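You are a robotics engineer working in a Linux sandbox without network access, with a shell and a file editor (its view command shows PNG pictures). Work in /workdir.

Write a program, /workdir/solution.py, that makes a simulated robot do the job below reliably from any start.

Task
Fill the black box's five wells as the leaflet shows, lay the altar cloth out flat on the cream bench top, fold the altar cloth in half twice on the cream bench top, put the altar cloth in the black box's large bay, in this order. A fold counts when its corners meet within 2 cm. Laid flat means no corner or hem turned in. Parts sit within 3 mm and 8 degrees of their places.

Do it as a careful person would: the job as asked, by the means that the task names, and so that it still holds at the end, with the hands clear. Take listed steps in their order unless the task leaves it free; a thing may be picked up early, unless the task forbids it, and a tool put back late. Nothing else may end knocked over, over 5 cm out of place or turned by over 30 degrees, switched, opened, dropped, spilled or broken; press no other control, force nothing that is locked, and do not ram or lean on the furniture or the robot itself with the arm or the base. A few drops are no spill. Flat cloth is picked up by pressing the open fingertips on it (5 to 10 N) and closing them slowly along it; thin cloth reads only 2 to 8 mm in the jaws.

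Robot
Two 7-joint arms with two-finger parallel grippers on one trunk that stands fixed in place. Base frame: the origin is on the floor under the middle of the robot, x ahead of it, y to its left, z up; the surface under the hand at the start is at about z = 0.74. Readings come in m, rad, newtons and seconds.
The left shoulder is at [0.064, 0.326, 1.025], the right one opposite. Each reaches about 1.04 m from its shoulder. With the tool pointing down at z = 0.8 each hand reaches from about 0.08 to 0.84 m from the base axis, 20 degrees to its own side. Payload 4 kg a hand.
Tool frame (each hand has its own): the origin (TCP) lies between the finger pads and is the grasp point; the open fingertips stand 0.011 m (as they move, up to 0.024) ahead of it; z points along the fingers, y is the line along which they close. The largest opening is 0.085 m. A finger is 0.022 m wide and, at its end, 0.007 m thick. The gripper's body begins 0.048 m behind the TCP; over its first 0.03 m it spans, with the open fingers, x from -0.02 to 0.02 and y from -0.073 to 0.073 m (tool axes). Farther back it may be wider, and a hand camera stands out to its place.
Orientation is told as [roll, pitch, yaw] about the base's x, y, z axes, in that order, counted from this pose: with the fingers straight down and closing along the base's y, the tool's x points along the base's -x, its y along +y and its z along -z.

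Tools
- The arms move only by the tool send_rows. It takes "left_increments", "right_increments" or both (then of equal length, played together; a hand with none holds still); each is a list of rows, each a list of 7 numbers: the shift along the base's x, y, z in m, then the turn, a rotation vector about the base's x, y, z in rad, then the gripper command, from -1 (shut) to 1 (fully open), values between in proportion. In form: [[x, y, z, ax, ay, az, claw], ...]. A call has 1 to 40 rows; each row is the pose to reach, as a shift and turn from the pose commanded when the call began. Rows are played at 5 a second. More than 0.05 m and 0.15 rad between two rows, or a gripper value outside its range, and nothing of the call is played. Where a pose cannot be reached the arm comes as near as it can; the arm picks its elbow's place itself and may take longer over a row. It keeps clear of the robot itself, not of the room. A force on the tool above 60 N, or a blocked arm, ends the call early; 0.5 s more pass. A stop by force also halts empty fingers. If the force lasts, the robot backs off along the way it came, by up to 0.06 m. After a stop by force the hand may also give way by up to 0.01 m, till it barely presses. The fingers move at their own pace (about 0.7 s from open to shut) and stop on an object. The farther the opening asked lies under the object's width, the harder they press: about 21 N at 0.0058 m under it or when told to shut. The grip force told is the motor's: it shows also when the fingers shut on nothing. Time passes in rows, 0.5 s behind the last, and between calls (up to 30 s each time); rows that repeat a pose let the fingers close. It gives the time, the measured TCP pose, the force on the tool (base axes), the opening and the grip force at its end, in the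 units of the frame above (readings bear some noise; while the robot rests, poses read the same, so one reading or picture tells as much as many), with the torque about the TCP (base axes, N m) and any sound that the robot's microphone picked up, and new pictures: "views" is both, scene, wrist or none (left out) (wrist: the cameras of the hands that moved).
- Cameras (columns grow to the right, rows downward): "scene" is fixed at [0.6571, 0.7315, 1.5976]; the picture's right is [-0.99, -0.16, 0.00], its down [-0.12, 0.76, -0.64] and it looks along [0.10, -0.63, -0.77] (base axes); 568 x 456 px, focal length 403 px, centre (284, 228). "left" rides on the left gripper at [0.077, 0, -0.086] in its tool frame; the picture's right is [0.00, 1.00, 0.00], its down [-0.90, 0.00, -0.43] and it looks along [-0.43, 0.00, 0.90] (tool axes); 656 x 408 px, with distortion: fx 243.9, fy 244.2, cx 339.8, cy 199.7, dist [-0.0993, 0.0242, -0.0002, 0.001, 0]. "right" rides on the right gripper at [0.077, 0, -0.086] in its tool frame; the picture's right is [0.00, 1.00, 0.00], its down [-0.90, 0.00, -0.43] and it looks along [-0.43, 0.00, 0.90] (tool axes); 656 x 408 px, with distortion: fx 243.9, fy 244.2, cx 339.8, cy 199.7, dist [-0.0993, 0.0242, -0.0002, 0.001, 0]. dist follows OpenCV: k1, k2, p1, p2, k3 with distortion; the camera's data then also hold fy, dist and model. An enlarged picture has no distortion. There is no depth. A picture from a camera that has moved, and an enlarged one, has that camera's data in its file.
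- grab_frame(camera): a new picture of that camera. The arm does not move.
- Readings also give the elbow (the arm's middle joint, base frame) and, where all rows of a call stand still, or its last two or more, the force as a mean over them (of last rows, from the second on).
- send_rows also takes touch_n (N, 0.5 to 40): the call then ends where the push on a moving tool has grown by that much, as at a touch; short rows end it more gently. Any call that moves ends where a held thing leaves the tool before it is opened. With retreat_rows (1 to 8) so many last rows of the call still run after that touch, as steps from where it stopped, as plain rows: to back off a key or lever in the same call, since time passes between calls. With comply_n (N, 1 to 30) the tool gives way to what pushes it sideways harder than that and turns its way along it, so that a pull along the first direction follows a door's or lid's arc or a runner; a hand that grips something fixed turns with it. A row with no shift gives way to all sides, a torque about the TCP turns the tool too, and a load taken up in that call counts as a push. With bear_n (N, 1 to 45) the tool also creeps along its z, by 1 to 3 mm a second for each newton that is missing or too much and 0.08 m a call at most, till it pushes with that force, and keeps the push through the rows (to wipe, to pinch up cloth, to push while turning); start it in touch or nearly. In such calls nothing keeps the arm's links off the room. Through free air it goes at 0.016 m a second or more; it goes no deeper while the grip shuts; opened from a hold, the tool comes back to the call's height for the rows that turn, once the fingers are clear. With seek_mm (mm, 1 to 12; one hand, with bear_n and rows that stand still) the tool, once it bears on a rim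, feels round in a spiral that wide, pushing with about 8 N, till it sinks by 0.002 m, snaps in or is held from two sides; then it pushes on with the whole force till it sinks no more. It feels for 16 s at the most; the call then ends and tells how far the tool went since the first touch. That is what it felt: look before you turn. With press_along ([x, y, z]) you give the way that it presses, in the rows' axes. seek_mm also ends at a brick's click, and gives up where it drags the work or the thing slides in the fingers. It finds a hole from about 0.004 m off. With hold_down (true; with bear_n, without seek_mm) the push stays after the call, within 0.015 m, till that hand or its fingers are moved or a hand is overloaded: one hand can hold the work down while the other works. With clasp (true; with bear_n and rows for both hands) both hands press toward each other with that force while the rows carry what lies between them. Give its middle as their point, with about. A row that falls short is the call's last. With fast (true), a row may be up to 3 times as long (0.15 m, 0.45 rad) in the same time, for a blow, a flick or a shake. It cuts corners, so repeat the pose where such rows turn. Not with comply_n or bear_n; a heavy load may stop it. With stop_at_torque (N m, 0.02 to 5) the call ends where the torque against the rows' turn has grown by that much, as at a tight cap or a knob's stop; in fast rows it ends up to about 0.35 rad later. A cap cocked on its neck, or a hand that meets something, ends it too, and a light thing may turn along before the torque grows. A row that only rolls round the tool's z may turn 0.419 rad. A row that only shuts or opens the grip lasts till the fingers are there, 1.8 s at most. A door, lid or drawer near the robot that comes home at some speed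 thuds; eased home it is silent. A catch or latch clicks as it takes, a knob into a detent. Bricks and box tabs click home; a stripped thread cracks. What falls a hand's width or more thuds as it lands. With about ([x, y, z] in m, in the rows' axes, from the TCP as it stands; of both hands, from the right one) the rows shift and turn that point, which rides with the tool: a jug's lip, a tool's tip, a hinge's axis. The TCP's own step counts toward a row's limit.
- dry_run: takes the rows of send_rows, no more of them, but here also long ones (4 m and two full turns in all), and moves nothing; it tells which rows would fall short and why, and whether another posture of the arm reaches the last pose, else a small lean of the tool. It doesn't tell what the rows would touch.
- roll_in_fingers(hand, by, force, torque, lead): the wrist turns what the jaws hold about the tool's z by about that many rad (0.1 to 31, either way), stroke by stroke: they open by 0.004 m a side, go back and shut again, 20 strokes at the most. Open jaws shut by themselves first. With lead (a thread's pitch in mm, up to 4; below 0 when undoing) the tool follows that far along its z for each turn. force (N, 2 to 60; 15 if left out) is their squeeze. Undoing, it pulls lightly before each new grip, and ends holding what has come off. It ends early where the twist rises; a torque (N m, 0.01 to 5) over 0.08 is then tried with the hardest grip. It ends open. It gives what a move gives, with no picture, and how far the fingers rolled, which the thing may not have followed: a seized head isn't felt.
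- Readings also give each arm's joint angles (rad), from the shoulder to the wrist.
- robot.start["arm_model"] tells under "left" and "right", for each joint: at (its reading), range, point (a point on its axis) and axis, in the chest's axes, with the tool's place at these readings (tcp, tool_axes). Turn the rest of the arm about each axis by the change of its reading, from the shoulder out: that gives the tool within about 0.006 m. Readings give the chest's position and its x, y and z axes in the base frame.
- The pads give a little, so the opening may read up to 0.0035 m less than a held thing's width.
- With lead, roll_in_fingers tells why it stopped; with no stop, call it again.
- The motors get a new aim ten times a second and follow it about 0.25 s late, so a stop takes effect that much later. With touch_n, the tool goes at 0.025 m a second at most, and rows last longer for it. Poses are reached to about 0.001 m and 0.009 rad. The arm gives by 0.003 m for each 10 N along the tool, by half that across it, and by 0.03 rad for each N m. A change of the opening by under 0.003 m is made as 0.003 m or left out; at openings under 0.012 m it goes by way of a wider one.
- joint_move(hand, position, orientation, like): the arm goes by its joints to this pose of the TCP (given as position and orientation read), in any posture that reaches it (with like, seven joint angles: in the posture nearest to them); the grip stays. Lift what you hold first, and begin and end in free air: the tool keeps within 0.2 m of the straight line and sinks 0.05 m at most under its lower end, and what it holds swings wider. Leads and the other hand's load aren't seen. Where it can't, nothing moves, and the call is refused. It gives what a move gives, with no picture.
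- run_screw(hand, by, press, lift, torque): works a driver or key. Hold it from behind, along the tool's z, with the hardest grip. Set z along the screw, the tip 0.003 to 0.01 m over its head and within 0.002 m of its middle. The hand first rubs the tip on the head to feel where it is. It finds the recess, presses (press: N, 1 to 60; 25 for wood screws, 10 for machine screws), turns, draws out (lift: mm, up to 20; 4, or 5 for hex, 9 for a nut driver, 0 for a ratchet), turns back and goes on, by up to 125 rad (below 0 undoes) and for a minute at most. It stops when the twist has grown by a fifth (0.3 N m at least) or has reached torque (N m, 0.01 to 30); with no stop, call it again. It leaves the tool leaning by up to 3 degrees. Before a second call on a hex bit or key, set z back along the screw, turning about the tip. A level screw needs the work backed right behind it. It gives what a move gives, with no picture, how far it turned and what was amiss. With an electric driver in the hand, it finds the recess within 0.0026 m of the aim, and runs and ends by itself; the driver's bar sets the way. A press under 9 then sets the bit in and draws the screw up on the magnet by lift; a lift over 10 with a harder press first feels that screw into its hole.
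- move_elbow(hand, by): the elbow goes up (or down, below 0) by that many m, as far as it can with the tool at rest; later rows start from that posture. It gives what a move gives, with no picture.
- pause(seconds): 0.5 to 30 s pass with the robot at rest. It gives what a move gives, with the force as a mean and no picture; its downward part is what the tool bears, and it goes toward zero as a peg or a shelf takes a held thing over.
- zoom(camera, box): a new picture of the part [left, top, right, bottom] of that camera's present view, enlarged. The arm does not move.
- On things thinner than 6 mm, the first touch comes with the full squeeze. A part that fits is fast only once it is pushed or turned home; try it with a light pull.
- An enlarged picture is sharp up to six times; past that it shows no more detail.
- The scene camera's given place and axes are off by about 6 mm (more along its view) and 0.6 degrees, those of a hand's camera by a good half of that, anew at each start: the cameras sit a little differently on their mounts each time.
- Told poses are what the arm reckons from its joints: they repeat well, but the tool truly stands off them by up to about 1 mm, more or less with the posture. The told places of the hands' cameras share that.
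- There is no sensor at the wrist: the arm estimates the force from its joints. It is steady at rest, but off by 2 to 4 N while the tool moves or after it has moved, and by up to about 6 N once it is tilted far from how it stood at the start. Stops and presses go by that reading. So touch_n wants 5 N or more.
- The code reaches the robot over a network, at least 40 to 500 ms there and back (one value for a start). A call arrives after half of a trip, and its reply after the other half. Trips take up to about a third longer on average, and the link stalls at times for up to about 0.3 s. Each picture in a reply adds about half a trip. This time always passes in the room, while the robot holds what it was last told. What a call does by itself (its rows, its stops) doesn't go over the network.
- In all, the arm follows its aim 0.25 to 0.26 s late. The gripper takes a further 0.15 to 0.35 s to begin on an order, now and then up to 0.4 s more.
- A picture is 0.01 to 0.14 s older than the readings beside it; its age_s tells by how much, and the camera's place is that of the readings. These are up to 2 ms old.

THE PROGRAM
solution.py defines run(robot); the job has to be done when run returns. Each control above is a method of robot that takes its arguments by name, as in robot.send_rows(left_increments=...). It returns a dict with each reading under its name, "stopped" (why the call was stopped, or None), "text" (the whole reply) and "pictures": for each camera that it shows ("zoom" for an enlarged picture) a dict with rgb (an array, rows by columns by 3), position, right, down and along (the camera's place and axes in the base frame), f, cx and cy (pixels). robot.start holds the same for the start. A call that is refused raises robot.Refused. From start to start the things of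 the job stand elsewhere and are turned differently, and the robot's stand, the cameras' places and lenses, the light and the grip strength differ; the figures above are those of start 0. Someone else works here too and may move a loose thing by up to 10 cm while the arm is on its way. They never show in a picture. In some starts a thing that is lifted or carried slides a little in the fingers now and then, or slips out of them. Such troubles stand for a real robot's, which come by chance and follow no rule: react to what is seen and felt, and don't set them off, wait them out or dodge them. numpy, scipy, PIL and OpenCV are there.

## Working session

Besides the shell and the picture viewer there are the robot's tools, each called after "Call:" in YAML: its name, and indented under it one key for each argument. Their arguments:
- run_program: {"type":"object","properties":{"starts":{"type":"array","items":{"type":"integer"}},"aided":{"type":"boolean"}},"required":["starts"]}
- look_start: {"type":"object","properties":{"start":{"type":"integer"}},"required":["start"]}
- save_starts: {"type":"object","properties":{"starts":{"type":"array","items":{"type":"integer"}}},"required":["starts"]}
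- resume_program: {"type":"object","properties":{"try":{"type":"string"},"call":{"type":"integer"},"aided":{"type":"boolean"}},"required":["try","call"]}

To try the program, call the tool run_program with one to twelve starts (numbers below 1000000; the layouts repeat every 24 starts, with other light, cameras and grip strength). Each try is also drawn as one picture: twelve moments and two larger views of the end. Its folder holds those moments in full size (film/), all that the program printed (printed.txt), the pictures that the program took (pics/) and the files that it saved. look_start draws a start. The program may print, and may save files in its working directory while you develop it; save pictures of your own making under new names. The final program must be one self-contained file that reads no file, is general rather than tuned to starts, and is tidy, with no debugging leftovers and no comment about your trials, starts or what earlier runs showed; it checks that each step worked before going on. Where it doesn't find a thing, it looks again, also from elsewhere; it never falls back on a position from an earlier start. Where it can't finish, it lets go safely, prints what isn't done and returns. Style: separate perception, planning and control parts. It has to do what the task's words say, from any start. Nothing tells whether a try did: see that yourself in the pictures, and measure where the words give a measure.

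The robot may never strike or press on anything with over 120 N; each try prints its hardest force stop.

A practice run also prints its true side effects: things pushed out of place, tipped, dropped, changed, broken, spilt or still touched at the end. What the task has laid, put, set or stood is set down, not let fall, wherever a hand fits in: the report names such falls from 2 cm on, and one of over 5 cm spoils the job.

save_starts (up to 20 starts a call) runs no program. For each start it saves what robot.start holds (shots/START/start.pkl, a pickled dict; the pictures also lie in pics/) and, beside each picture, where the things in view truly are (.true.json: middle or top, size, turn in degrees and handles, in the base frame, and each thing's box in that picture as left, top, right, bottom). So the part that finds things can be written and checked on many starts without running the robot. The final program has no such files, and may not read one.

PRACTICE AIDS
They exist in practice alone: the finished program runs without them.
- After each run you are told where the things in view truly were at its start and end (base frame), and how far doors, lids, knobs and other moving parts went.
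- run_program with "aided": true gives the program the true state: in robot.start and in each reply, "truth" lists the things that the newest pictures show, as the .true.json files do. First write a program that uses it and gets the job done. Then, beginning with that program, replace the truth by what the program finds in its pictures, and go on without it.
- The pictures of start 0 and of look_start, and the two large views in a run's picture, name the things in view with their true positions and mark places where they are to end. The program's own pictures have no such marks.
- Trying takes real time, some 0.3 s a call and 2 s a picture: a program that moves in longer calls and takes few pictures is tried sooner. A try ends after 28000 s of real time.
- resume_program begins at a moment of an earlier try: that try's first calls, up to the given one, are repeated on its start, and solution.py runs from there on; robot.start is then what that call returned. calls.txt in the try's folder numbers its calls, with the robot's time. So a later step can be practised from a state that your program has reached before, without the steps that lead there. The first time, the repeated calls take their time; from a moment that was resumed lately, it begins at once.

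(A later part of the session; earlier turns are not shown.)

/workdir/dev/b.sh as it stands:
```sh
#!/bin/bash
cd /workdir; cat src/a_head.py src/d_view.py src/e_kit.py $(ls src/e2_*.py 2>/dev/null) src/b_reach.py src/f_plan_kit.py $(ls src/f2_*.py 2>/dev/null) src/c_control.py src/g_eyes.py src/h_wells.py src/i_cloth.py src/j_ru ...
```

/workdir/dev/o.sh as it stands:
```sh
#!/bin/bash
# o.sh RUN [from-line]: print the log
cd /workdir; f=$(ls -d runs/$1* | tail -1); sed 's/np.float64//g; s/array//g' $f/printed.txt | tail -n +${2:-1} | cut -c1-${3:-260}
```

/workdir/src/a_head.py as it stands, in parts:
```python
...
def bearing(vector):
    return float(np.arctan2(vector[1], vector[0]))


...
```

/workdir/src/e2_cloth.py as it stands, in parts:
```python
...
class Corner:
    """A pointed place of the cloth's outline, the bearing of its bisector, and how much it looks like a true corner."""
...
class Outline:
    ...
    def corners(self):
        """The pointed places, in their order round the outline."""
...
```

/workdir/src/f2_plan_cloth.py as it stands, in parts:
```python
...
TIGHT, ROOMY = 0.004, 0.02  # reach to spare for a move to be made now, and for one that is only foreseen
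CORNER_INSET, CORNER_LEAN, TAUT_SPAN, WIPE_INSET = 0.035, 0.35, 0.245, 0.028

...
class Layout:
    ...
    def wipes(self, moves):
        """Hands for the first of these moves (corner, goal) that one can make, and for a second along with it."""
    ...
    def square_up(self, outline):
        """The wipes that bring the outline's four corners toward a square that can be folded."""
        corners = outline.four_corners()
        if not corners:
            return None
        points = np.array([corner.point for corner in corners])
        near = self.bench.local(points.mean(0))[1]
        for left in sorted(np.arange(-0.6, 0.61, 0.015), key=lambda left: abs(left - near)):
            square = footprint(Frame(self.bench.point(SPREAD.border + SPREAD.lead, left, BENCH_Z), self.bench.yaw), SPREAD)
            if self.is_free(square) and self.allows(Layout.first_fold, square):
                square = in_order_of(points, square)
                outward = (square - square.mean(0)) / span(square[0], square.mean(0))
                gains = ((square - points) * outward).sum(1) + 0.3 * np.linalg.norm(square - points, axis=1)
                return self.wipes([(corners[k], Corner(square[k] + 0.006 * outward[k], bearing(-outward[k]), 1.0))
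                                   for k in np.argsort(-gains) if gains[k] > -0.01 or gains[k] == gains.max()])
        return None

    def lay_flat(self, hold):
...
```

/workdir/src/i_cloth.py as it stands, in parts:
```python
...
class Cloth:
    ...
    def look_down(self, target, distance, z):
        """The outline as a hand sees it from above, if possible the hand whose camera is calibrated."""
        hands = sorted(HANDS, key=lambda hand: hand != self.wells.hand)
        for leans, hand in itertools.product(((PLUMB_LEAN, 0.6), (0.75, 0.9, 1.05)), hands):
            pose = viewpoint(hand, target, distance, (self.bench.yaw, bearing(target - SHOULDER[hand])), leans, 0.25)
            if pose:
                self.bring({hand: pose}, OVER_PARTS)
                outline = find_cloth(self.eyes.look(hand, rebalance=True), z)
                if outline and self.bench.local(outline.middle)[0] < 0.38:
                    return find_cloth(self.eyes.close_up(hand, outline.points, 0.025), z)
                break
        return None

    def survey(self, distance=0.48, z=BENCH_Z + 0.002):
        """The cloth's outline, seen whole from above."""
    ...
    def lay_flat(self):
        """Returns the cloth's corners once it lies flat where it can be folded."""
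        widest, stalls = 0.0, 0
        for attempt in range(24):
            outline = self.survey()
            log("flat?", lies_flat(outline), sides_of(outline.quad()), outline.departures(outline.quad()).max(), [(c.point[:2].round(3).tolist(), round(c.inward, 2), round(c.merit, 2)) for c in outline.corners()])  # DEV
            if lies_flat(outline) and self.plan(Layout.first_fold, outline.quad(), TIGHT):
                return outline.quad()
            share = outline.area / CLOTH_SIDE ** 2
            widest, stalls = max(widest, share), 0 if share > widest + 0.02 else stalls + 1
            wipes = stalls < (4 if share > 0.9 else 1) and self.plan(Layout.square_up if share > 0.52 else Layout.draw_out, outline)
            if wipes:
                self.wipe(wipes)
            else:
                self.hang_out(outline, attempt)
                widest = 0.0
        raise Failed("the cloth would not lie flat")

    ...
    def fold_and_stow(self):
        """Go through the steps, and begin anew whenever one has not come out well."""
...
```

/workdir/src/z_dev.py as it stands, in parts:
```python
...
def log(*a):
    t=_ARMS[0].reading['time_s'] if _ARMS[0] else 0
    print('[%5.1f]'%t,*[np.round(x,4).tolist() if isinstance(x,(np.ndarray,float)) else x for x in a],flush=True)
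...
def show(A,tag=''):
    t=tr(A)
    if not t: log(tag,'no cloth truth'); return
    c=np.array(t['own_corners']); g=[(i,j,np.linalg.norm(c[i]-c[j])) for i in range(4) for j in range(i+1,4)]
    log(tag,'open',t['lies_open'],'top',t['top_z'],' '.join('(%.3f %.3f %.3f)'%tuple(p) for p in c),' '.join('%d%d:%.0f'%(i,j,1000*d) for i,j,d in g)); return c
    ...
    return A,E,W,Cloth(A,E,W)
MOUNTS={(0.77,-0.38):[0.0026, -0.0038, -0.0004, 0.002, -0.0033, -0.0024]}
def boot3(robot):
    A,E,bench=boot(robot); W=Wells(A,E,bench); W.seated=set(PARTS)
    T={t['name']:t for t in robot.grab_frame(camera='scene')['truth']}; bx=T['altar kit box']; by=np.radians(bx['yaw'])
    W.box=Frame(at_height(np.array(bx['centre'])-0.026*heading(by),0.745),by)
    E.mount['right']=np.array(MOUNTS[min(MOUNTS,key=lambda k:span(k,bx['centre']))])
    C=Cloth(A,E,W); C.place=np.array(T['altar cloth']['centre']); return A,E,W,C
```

View /workdir/runs/073_start8/film.png

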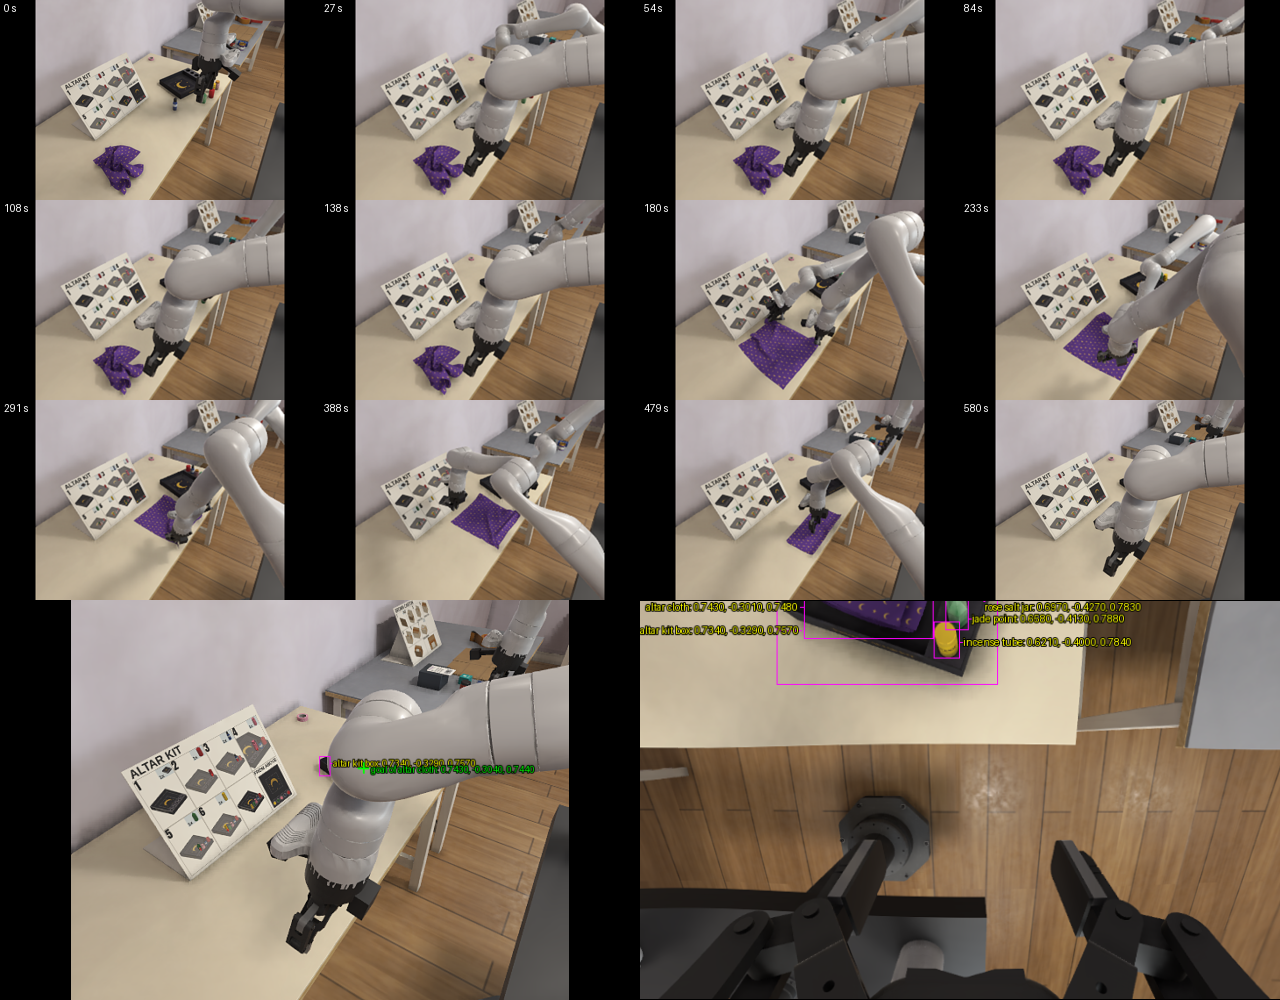

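```bash
cd /workdir; dev/o.sh 073 1 220 | awk '/^\[469.9\] neat/{f=1} f' | head -24; ls runs/073_start8/pics | grep zoom | tail -22 | tr '\n' ' '; cat dev/grid.py
```

```text
[469.9] neat? [0.312, 0.1548, 0.3194, 0.1563] 0.0052 [[0.5071, 0.2171], [0.5056, -0.0949], [0.6603, -0.1006], [0.6634, 0.2188]]
[469.9] carry second_fold None [[0.0185, 0.2181], [0.0177, -0.0939], [0.1723, -0.0993], [0.1748, 0.2201]]
[484.0] slid left [0.0005, -0.0004, -0.0071] [-0.8, -0.8, 3.9]
[485.2] slid open 0.51 top 0.757 (0.781 -0.007 0.746) (0.473 -0.014 0.738) (0.467 -0.018 0.738) (0.776 -0.016 0.746) 01:308 02:314 03:10 12:7 13:303 23:309
[490.2] survey [0.6249, 0.0597, 0.745] area 0.4819 sure 0.8137
[490.2]  open 0.51 top 0.757 (0.781 -0.007 0.746) (0.473 -0.014 0.738) (0.467 -0.018 0.738) (0.776 -0.016 0.746) 01:308 02:314 03:10 12:7 13:303 23:309
[490.2] fit [0.6196, 0.0596, 0.0246] [0.0007, 0.0016, 0.0101]
[490.2] carry second_fold left [[0.2858, 0.1428], [-0.0261, 0.1343], [-0.0269, -0.0204], [0.2925, -0.0133]]
[501.8] flap left 0.0032 [-0.8, 0.4, 4.7] [0.855, 1.096, -0.332, 2.244, 2.079, 1.344, -1.573]
[501.8]  open 0.53 top 0.759 (0.778 -0.006 0.746) (0.467 -0.014 0.742) (0.459 -0.019 0.747) (0.773 -0.015 0.746) 01:311 02:319 03:10 12:11 13:306 23:314
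[505.6] lifted True 0.0024 [0.106, 0.834, -0.806, 1.405, 0.915, 1.021, 0.419]
[505.6]  open 0.32 top 0.894 (0.778 -0.006 0.746) (0.575 0.043 0.842) (0.577 0.003 0.874) (0.773 -0.015 0.746) 01:230 02:238 03:10 12:51 13:228 23:235
[508.2] laid True 0.0024 [-3.6, -0.6, 2.7] [0.166, 1.208, -0.756, 0.911, 0.949, 1.079, 0.691]
[508.2]  open 0.26 top 0.782 (0.778 -0.006 0.746) (0.755 -0.006 0.762) (0.766 -0.005 0.777) (0.774 -0.015 0.745) 01:28 02:33 03:10 12:19 13:27 23:34
[515.2] left open 0.28 top 0.768 (0.778 -0.006 0.741) (0.765 -0.011 0.746) (0.787 -0.009 0.741) (0.773 -0.015 0.741) 01:15 02:9 03:10 12:23 13:10 23:15
[518.4] survey [0.7032, 0.0617, 0.748] area 0.248 sure 1.0
[518.4]  open 0.28 top 0.768 (0.778 -0.006 0.741) (0.765 -0.011 0.746) (0.787 -0.009 0.741) (0.773 -0.015 0.741) 01:15 02:9 03:10 12:23 13:10 23:15
[518.4] neat? [0.157, 0.1544, 0.1606, 0.1643] 0.0054 [[0.7878, -0.0133], [0.7782, 0.1435], [0.6238, 0.1392], [0.6237, -0.0214]]
[522.0] carry stow None [[0.2996, -0.0117], [0.2897, 0.145], [0.1354, 0.1404], [0.1356, -0.0201]]
[537.0] slid left [0.0006, -0.0002, -0.0056] [-0.9, -0.6, 6.7]
[538.4] slid open 0.27 top 0.767 (0.456 0.064 0.736) (0.462 0.076 0.744) (0.449 0.061 0.735) (0.455 0.073 0.737) 01:16 02:8 03:9 12:22 13:10 23:14
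[543.2] survey [0.5571, 0.063, 0.748] area 0.2542 sure 0.7937
[543.2]  open 0.27 top 0.767 (0.456 0.064 0.736) (0.462 0.076 0.744) (0.449 0.061 0.735) (0.455 0.073 0.737) 01:16 02:8 03:9 12:22 13:10 23:14
[543.2] fit [0.5583, 0.0631, -0.0387] [0.0018, 0.0035, 0.0046]
195_zoom.json 195_zoom.png 216_zoom.json 216_zoom.png 224_zoom.json 224_zoom.png 232_zoom.json 232_zoom.png 237_zoom.json 237_zoom.png 245_zoom.json 245_zoom.png 258_zoom.json 258_zoom.png 267_zoom.json 267_zoom.png 278_zoom.json 278_zoom.png 289_zoom.json 289_zoom.png 301_zoom.json 301_zoom.png import sys,cv2,glob,numpy as np,os
# grid.py cols width pattern...   (patterns relative to runs/)
cols=int(sys.argv[1]); W=int(sys.argv[2]); fs=[]
for p in sys.argv[3:]: fs+=sorted(glob.glob('/workdir/runs/'+p+'.png'))
ims=[]
for f in fs:
    im=cv2.imread(f); k=W/im.shape[1]; im=cv2.resize(im,(W,int(im.shape[0]*k)),interpolation=cv2.INTER_AREA if k<1 else cv2.INTER_CUBIC)
    cv2.putText(im,f.split('/')[3].split('start')[-1]+' '+os.path.basename(f)[:-4],(3,14),0,0.45,(0,0,255),1); ims.append(im)
H=max(i.shape[0] for i in ims); out=np.zeros(((len(ims)+cols-1)//cols*H,cols*W,3),np.uint8)
for k,i in enumerate(ims): out[k//cols*H:k//cols*H+i.shape[0],k%cols*W:k%cols*W+W]=i
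cv2.imwrite('/workdir/tmp/a.png',out); print(len(fs),out.shape)
```

```bash
cd /workdir; python3 dev/grid.py 4 480 $(ls runs/073_start8/pics/*zoom.png | tail -19 | head -16 | sed 's#runs/##; s#.png##')
```

```text
16 (1204, 1920, 3)
```

View /workdir/tmp/a.png

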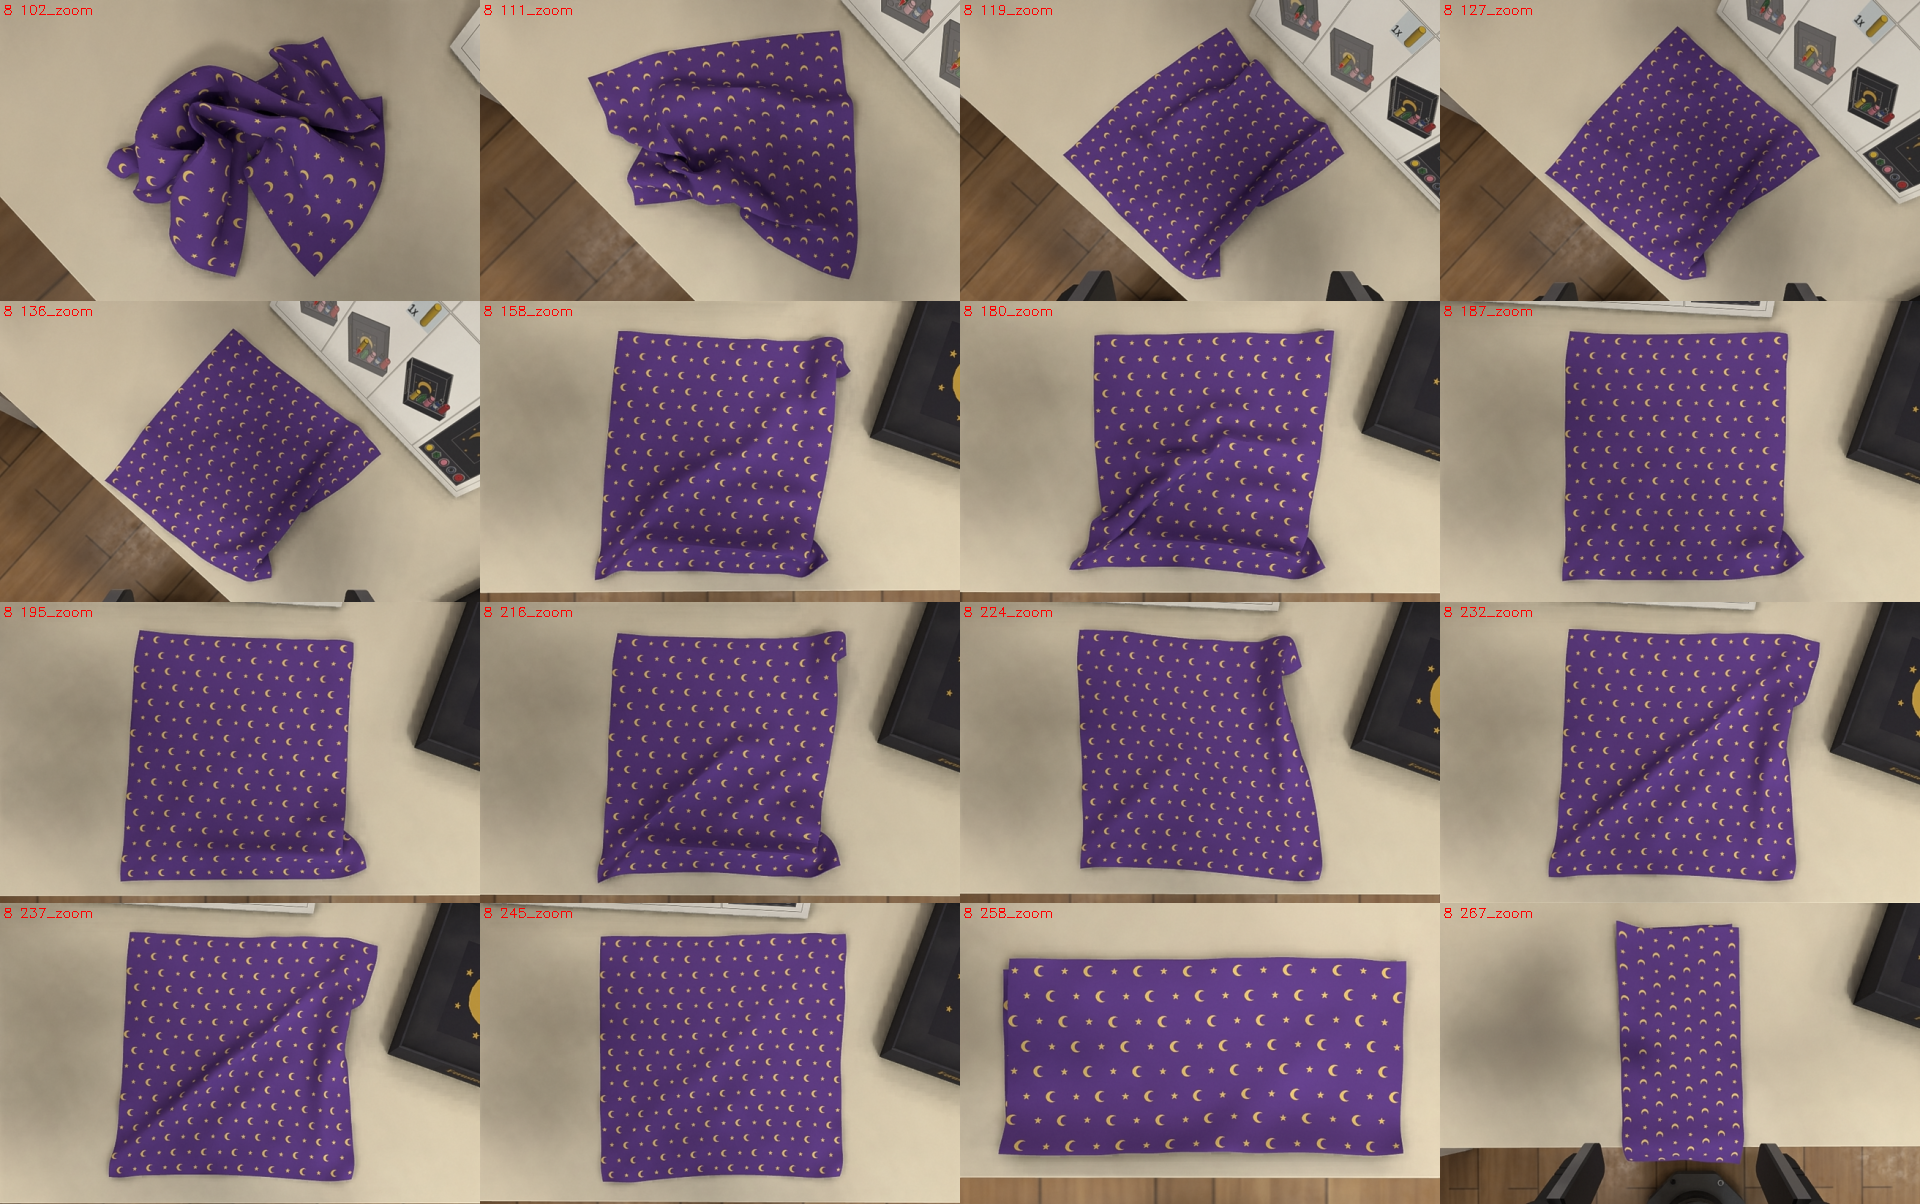

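```bash
cd /workdir; python3 dev/grid.py 2 900 073_start8/pics/258_zoom 073_start8/pics/278_zoom $(ls runs/072_start3/pics/*zoom.png | tail -5 | sed -n '1p;3p' | sed 's#runs/##; s#.png##') 073_start8/pics/289_zoom 073_start8/pics/301_zoom; for r in 047 048 049; do dev/o.sh $r | grep -m1 released; done
```

```text
6 (1695, 1800, 3)
[230.7] released open 0.53 top 0.759 (0.684 0.134 0.743) (0.692 -0.182 0.745) (0.692 -0.187 0.748) (0.695 0.127 0.743) 01:316 02:321 03:13 12:6 13:309 23:314
[229.8] released open 0.51 top 0.757 (0.710 0.292 0.741) (0.713 -0.023 0.746) (0.713 -0.027 0.749) (0.715 0.288 0.741) 01:315 02:319 03:6 12:5 13:311 23:315
```

View /workdir/tmp/a.png

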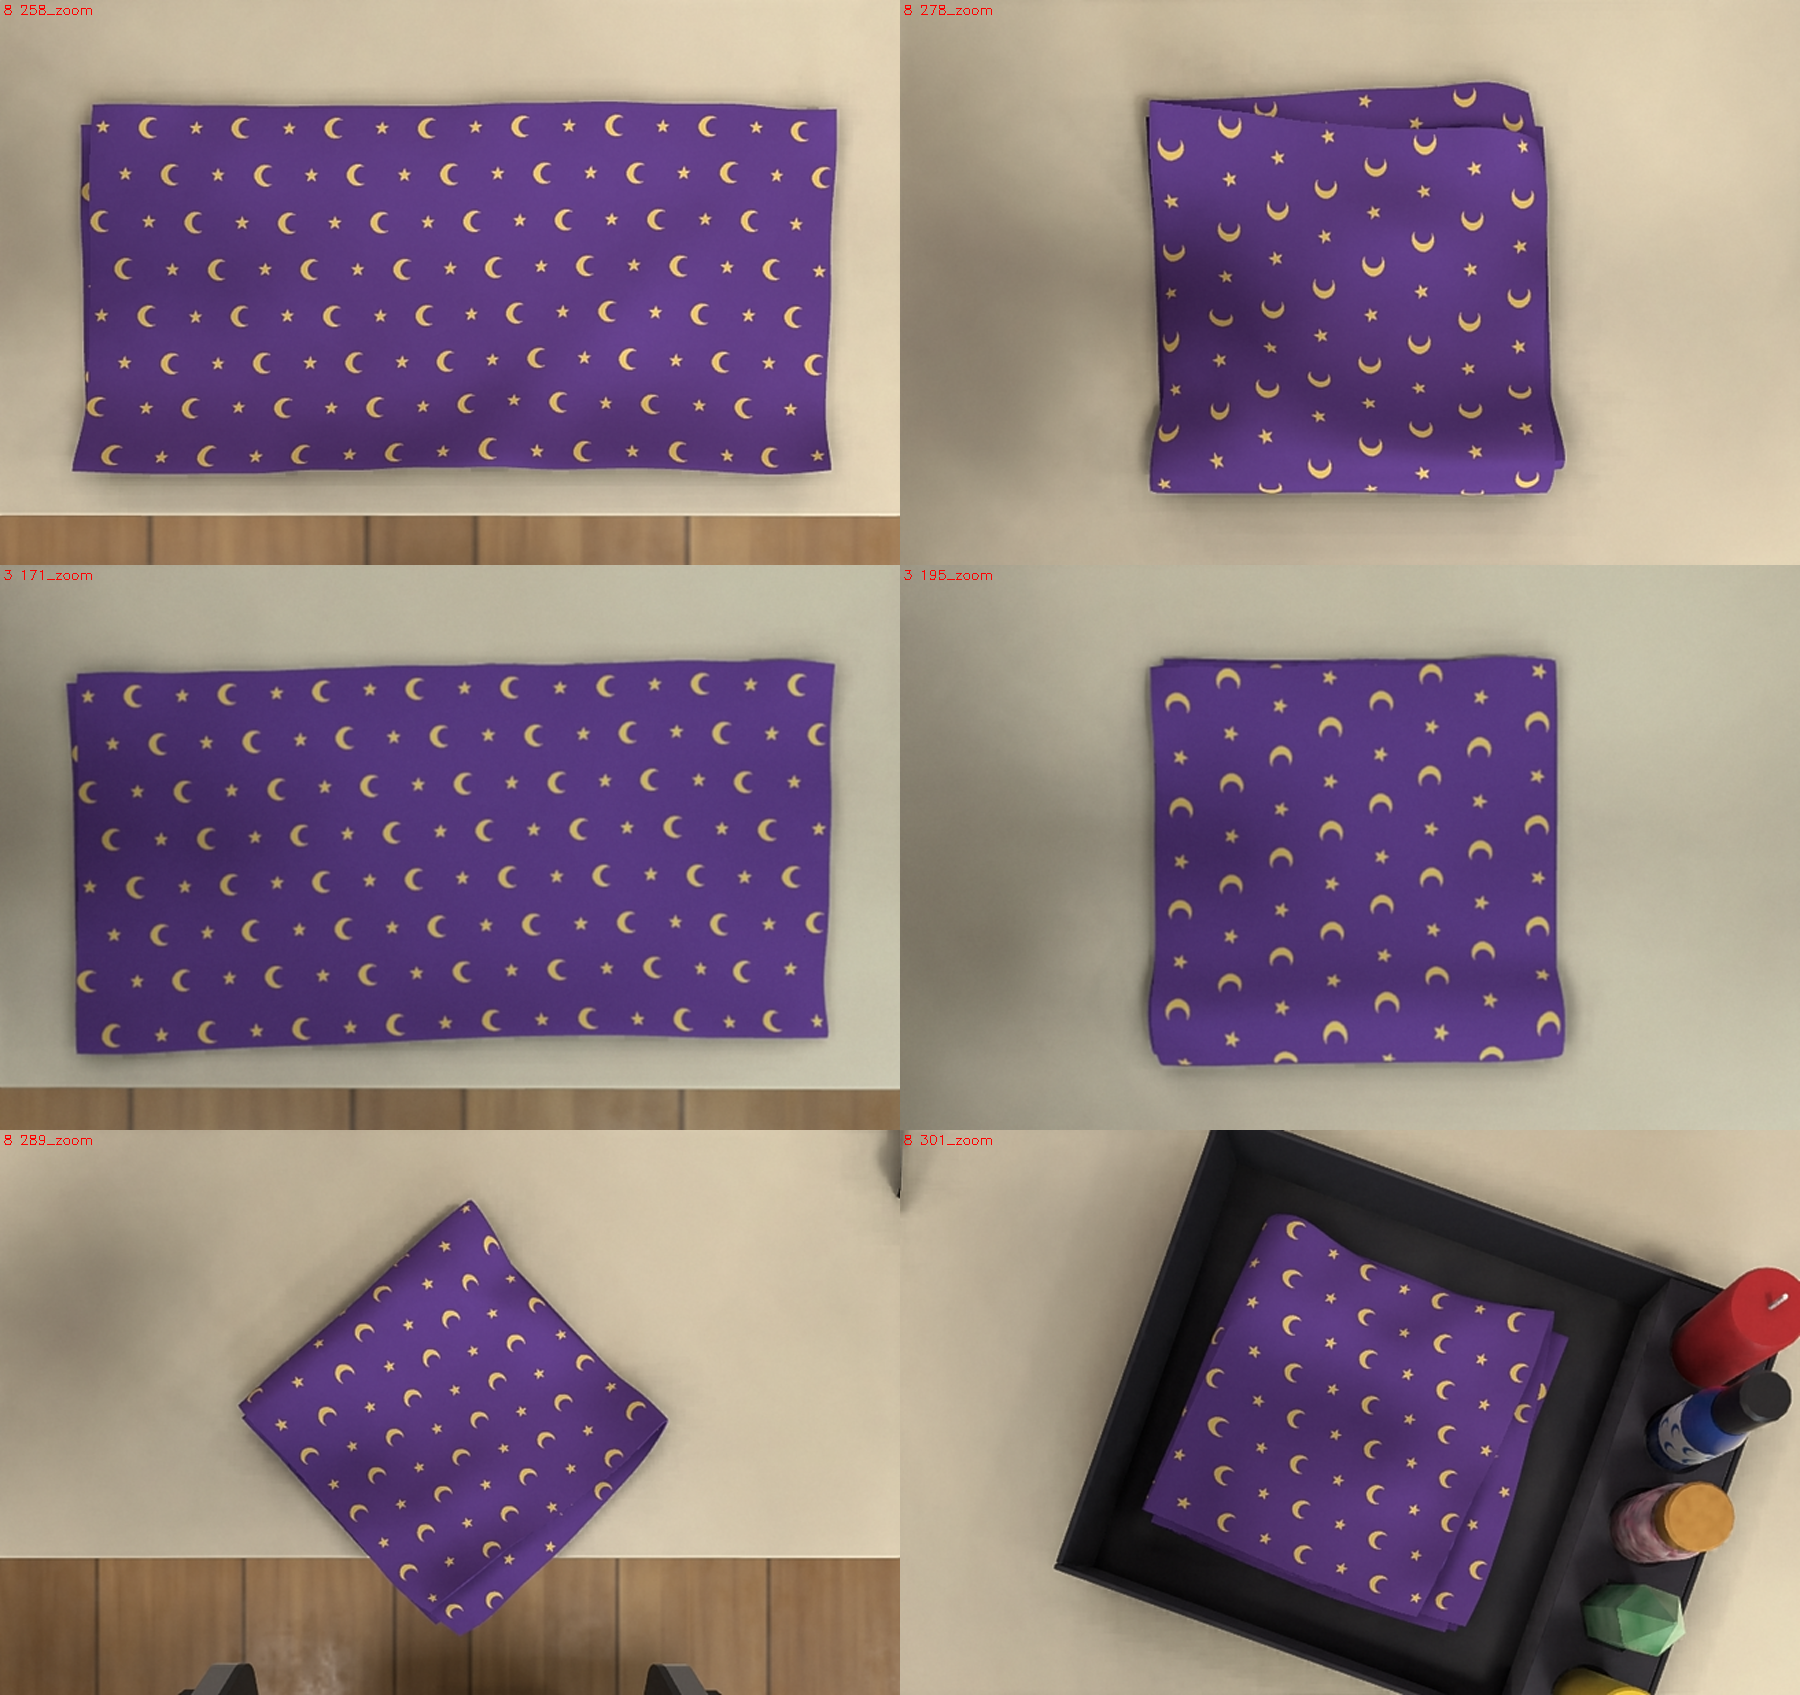

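```bash
cd /workdir; dev/o.sh 073 | grep -E "calib|check" ; for r in 040_start7 040_start10 041_start4; do grep -h calib runs/$r/printed.txt; grep -h "box" runs/$r/printed.txt | head -1 | cut -c1-150; done
python3 - <<'E'
s=open('/workdir/src/f2_plan_cloth.py').read()
old=s[s.index("                gains = ((square - points)"):s.index("        return None\n\n    def lay_flat")]
new='''                gains = ((square - points) * outward).sum(1) + 0.3 * np.linalg.norm(square - points, axis=1)
                order = np.argsort(-gains - 100 * (gains + np.roll(gains, 2)))
                return self.wipes([(corners[k], Corner(square[k] + WIPE_BEYOND * outward[k], bearing(-outward[k]), 1.0))
                                   for k in order])
'''
s=s.replace(old,new)
s=s.replace('''        """The wipes that bring the outline's four corners toward a square that can be folded."""''','''        """The wipes that draw two opposite corners of the outline apart, onto a square that can be folded."""''')
s=s.replace("CORNER_INSET, CORNER_LEAN, TAUT_SPAN, WIPE_INSET = 0.035, 0.35, 0.245, 0.028","CORNER_INSET, CORNER_LEAN, TAUT_SPAN = 0.035, 0.35, 0.245\nWIPE_INSET, WIPE_BEYOND = 0.028, 0.008")
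open('/workdir/src/f2_plan_cloth.py','w').write(s)
s=open('/workdir/src/i_cloth.py').read()
s=s.replace("stalls < (4 if share > 0.9 else 1)","stalls < (4 if share > 0.75 else 2)")
open('/workdir/src/i_cloth.py','w').write(s)
E
```

```text
[ 26.6] calib 3 [0.0013, -0.0021, 0.0021, -0.0013, 0.0015, -0.0004] 0.0002
[145.7] check ['jade point', 'rose salt jar', 'votive candle', 'incense tube', 'moon oil bottle']
[575.5] check ['jade point', 'rose salt jar', 'votive candle', 'incense tube', 'moon oil bottle']
[ 29.9] calib 3 [-0.0001, -0.0035, -0.0022, -0.0052, 0.0018, 0.0039] 0.0002
[ 28.8] calib 3 [-0.001, 0.0022, 0.001, 0.0015, 0.0031, 0.002] 0.0002
[132.5] calib 3 [0.0003, 0.0045, -0.0071, 0.0021, -0.0058, -0.0049] 0.0001
```

```bash
cd /workdir; python3 - <<'E'
s=open('/workdir/src/z_dev.py').read()
s=s.replace("MOUNTS={(0.77,-0.38):[0.0026, -0.0038, -0.0004, 0.002, -0.0033, -0.0024]}","MOUNTS={(0.77,-0.38):[0.0026, -0.0038, -0.0004, 0.002, -0.0033, -0.0024],(0.735,-0.328):[0.0013, -0.0021, 0.0021, -0.0013, 0.0015, -0.0004],(0.76,-0.366):[-0.0001, -0.0035, -0.0022, -0.0052, 0.0018, 0.0039],(0.75,-0.336):[-0.001, 0.0022, 0.001, 0.0015, 0.0031, 0.002]}")
open('/workdir/src/z_dev.py','w').write(s)
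E
cat > dev/e56.py <<'E'
DEBUG=True; STOP=1
def run(robot):
    A,E,W,C=boot3(robot)
    try: C.fold_and_stow(); log('DONE')
    except (ZeroDivisionError,Failed) as e: log('stop',e)
    show(A,'end'); log('cpu',_time.process_time(),'real',_time.time()-_T0)
E
dev/b.sh e56
```

```text
(no output)
```

Call:
resume_program:
  try: "040_start8"
  call: 80
  aided: true

```text
start 8: the program ran to its end; ended at 702 s after 238 calls; force stops 0; side effects: ak cloth is still touched; picture: runs/074_start8/film.png
truly, at the start (base frame, m): altar kit box middle [0.735, -0.328, 0.757], turned -110.0 degrees; votive candle middle [0.531, -0.289, 0.769], turned -89.0 degrees; moon oil bottle middle [0.663, -0.066, 0.779], turned -89.0 degrees; rose salt jar middle [0.534, -0.389, 0.771], turned -90.0 degrees; jade point middle [0.549, -0.215, 0.776], turned -67.0 degrees; incense tube middle [0.543, -0.345, 0.772], turned -92.0 degrees; altar cloth middle [0.677, 0.399, 0.761], its own corners [[0.578, 0.473, 0.742], [0.596, 0.325, 0.741], [0.648, 0.278, 0.741], [0.799, 0.43, 0.741]], 33% lying open; cream bench top top [0.85, 0.1, 0.74], turned 180.0 degrees; black box's large bay top [0.743, -0.303, 0.744], turned 160.0 degrees
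truly, at the end (base frame, m): altar kit box middle [0.735, -0.328, 0.757], turned -109.0 degrees; altar cloth middle [0.622, 0.054, 0.757], its own corners [[0.69, 0.007, 0.744], [0.596, 0.256, 0.741], [0.665, 0.092, 0.756], [0.643, -0.133, 0.743]], 36% lying open; cream bench top top [0.85, 0.1, 0.74], turned 180.0 degrees; black box's large bay top [0.743, -0.304, 0.744], turned 161.0 degrees; leaflet middle [0.959, 0.132, 0.873], turned -93.0 degrees
5, 0.386], 0.99, np.float64(0.87)), ([0.669, 0.696], -2.05, np.float64(0.88))]
[633.1] wipe {'left': ([0.656, 0.671], [0.65, 0.805])}
[645.2] wiped {'left': [0.0009, -0.0013, 0.0045, -0.9, -3.4, 6.0]}
[645.2]  open 0.37 top 0.79 (0.601 0.807 0.741) (0.644 0.511 0.741) (0.649 0.569 0.745) (0.663 0.830 0.737) 01:299 02:243 03:66 12:58 13:320 23:261
[648.8] survey [0.6775, 0.6623, 0.742] area 0.3771 sure 0.8568
[648.8]  open 0.38 top 0.789 (0.600 0.809 0.741) (0.644 0.511 0.741) (0.649 0.569 0.744) (0.663 0.829 0.736) 01:301 02:245 03:66 12:58 13:319 23:260
[651.3] survey [0.6768, 0.6611, 0.742] area 0.3726 sure 0.8614
[651.3]  open 0.38 top 0.789 (0.600 0.809 0.741) (0.644 0.511 0.741) (0.649 0.569 0.744) (0.663 0.829 0.736) 01:301 02:245 03:66 12:58 13:319 23:260
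[651.3] flat? False [0.3121, 0.1374, 0.2826, 0.1315] 0.0459 [([0.645, 0.512], 1.08, np.float64(0.43))]
[668.9] pinch {'left': [0.0014, 0.0011, 0.0013, 0.0032, np.float64(8.9)]}
[670.3] eased [0.0027]
[670.3]  open 0.34 top 0.79 (0.596 0.799 0.741) (0.646 0.512 0.753) (0.659 0.565 0.743) (0.663 0.824 0.738) 01:292 02:242 03:72 12:55 13:313 23:259
[678.5] hang open 0.16 top 1.193 (0.686 -0.175 0.939) (0.652 -0.103 1.166) (0.683 -0.169 0.950) (0.597 -0.229 0.830) 01:241 02:13 03:151 12:228 13:363 23:159
[683.8] laid open 0.3 top 0.799 (0.682 0.036 0.751) (0.650 0.302 0.749) (0.671 0.137 0.752) (0.582 -0.058 0.742) 01:268 02:102 03:138 12:166 13:366 23:215
[686.9] released open 0.33 top 0.799 (0.682 0.036 0.751) (0.655 0.312 0.741) (0.672 0.135 0.755) (0.582 -0.058 0.742) 01:277 02:100 03:138 12:178 13:377 23:213
[691.3] survey [0.628, 0.116, 0.742] area 0.3113 sure 1.0
[691.3]  open 0.33 top 0.799 (0.682 0.036 0.751) (0.655 0.312 0.741) (0.672 0.135 0.755) (0.582 -0.058 0.742) 01:277 02:100 03:138 12:178 13:377 23:213
[691.3] flat? False [0.3571, 0.1752, 0.2248, 0.1194] 0.0599 [([0.653, 0.31], -1.69, np.float64(0.82)), ([0.581, -0.057], 0.76, np.float64(0.98)), ([0.689, 0.013], 2.55, np.float64(0.56))]
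[691.3] wipe {'right': ([0.601, -0.038], [0.646, -0.106])}
[701.5] wiped {'right': [-0.0001, 0.0024, 0.0034, -0.9, 3.7, 7.6]}
[701.5]  open 0.36 top 0.797 (0.690 0.007 0.744) (0.596 0.256 0.741) (0.665 0.092 0.756) (0.643 -0.133 0.743) 01:266 02:89 03:148 12:179 13:392 23:226
[701.5] stop the cloth would not lie flat
[701.5] end open 0.36 top 0.797 (0.690 0.007 0.744) (0.596 0.256 0.741) (0.665 0.092 0.756) (0.643 -0.133 0.743) 01:266 02:89 03:148 12:179 13:392 23:226
[701.5] cpu 12.6019 real 1952.0899
```

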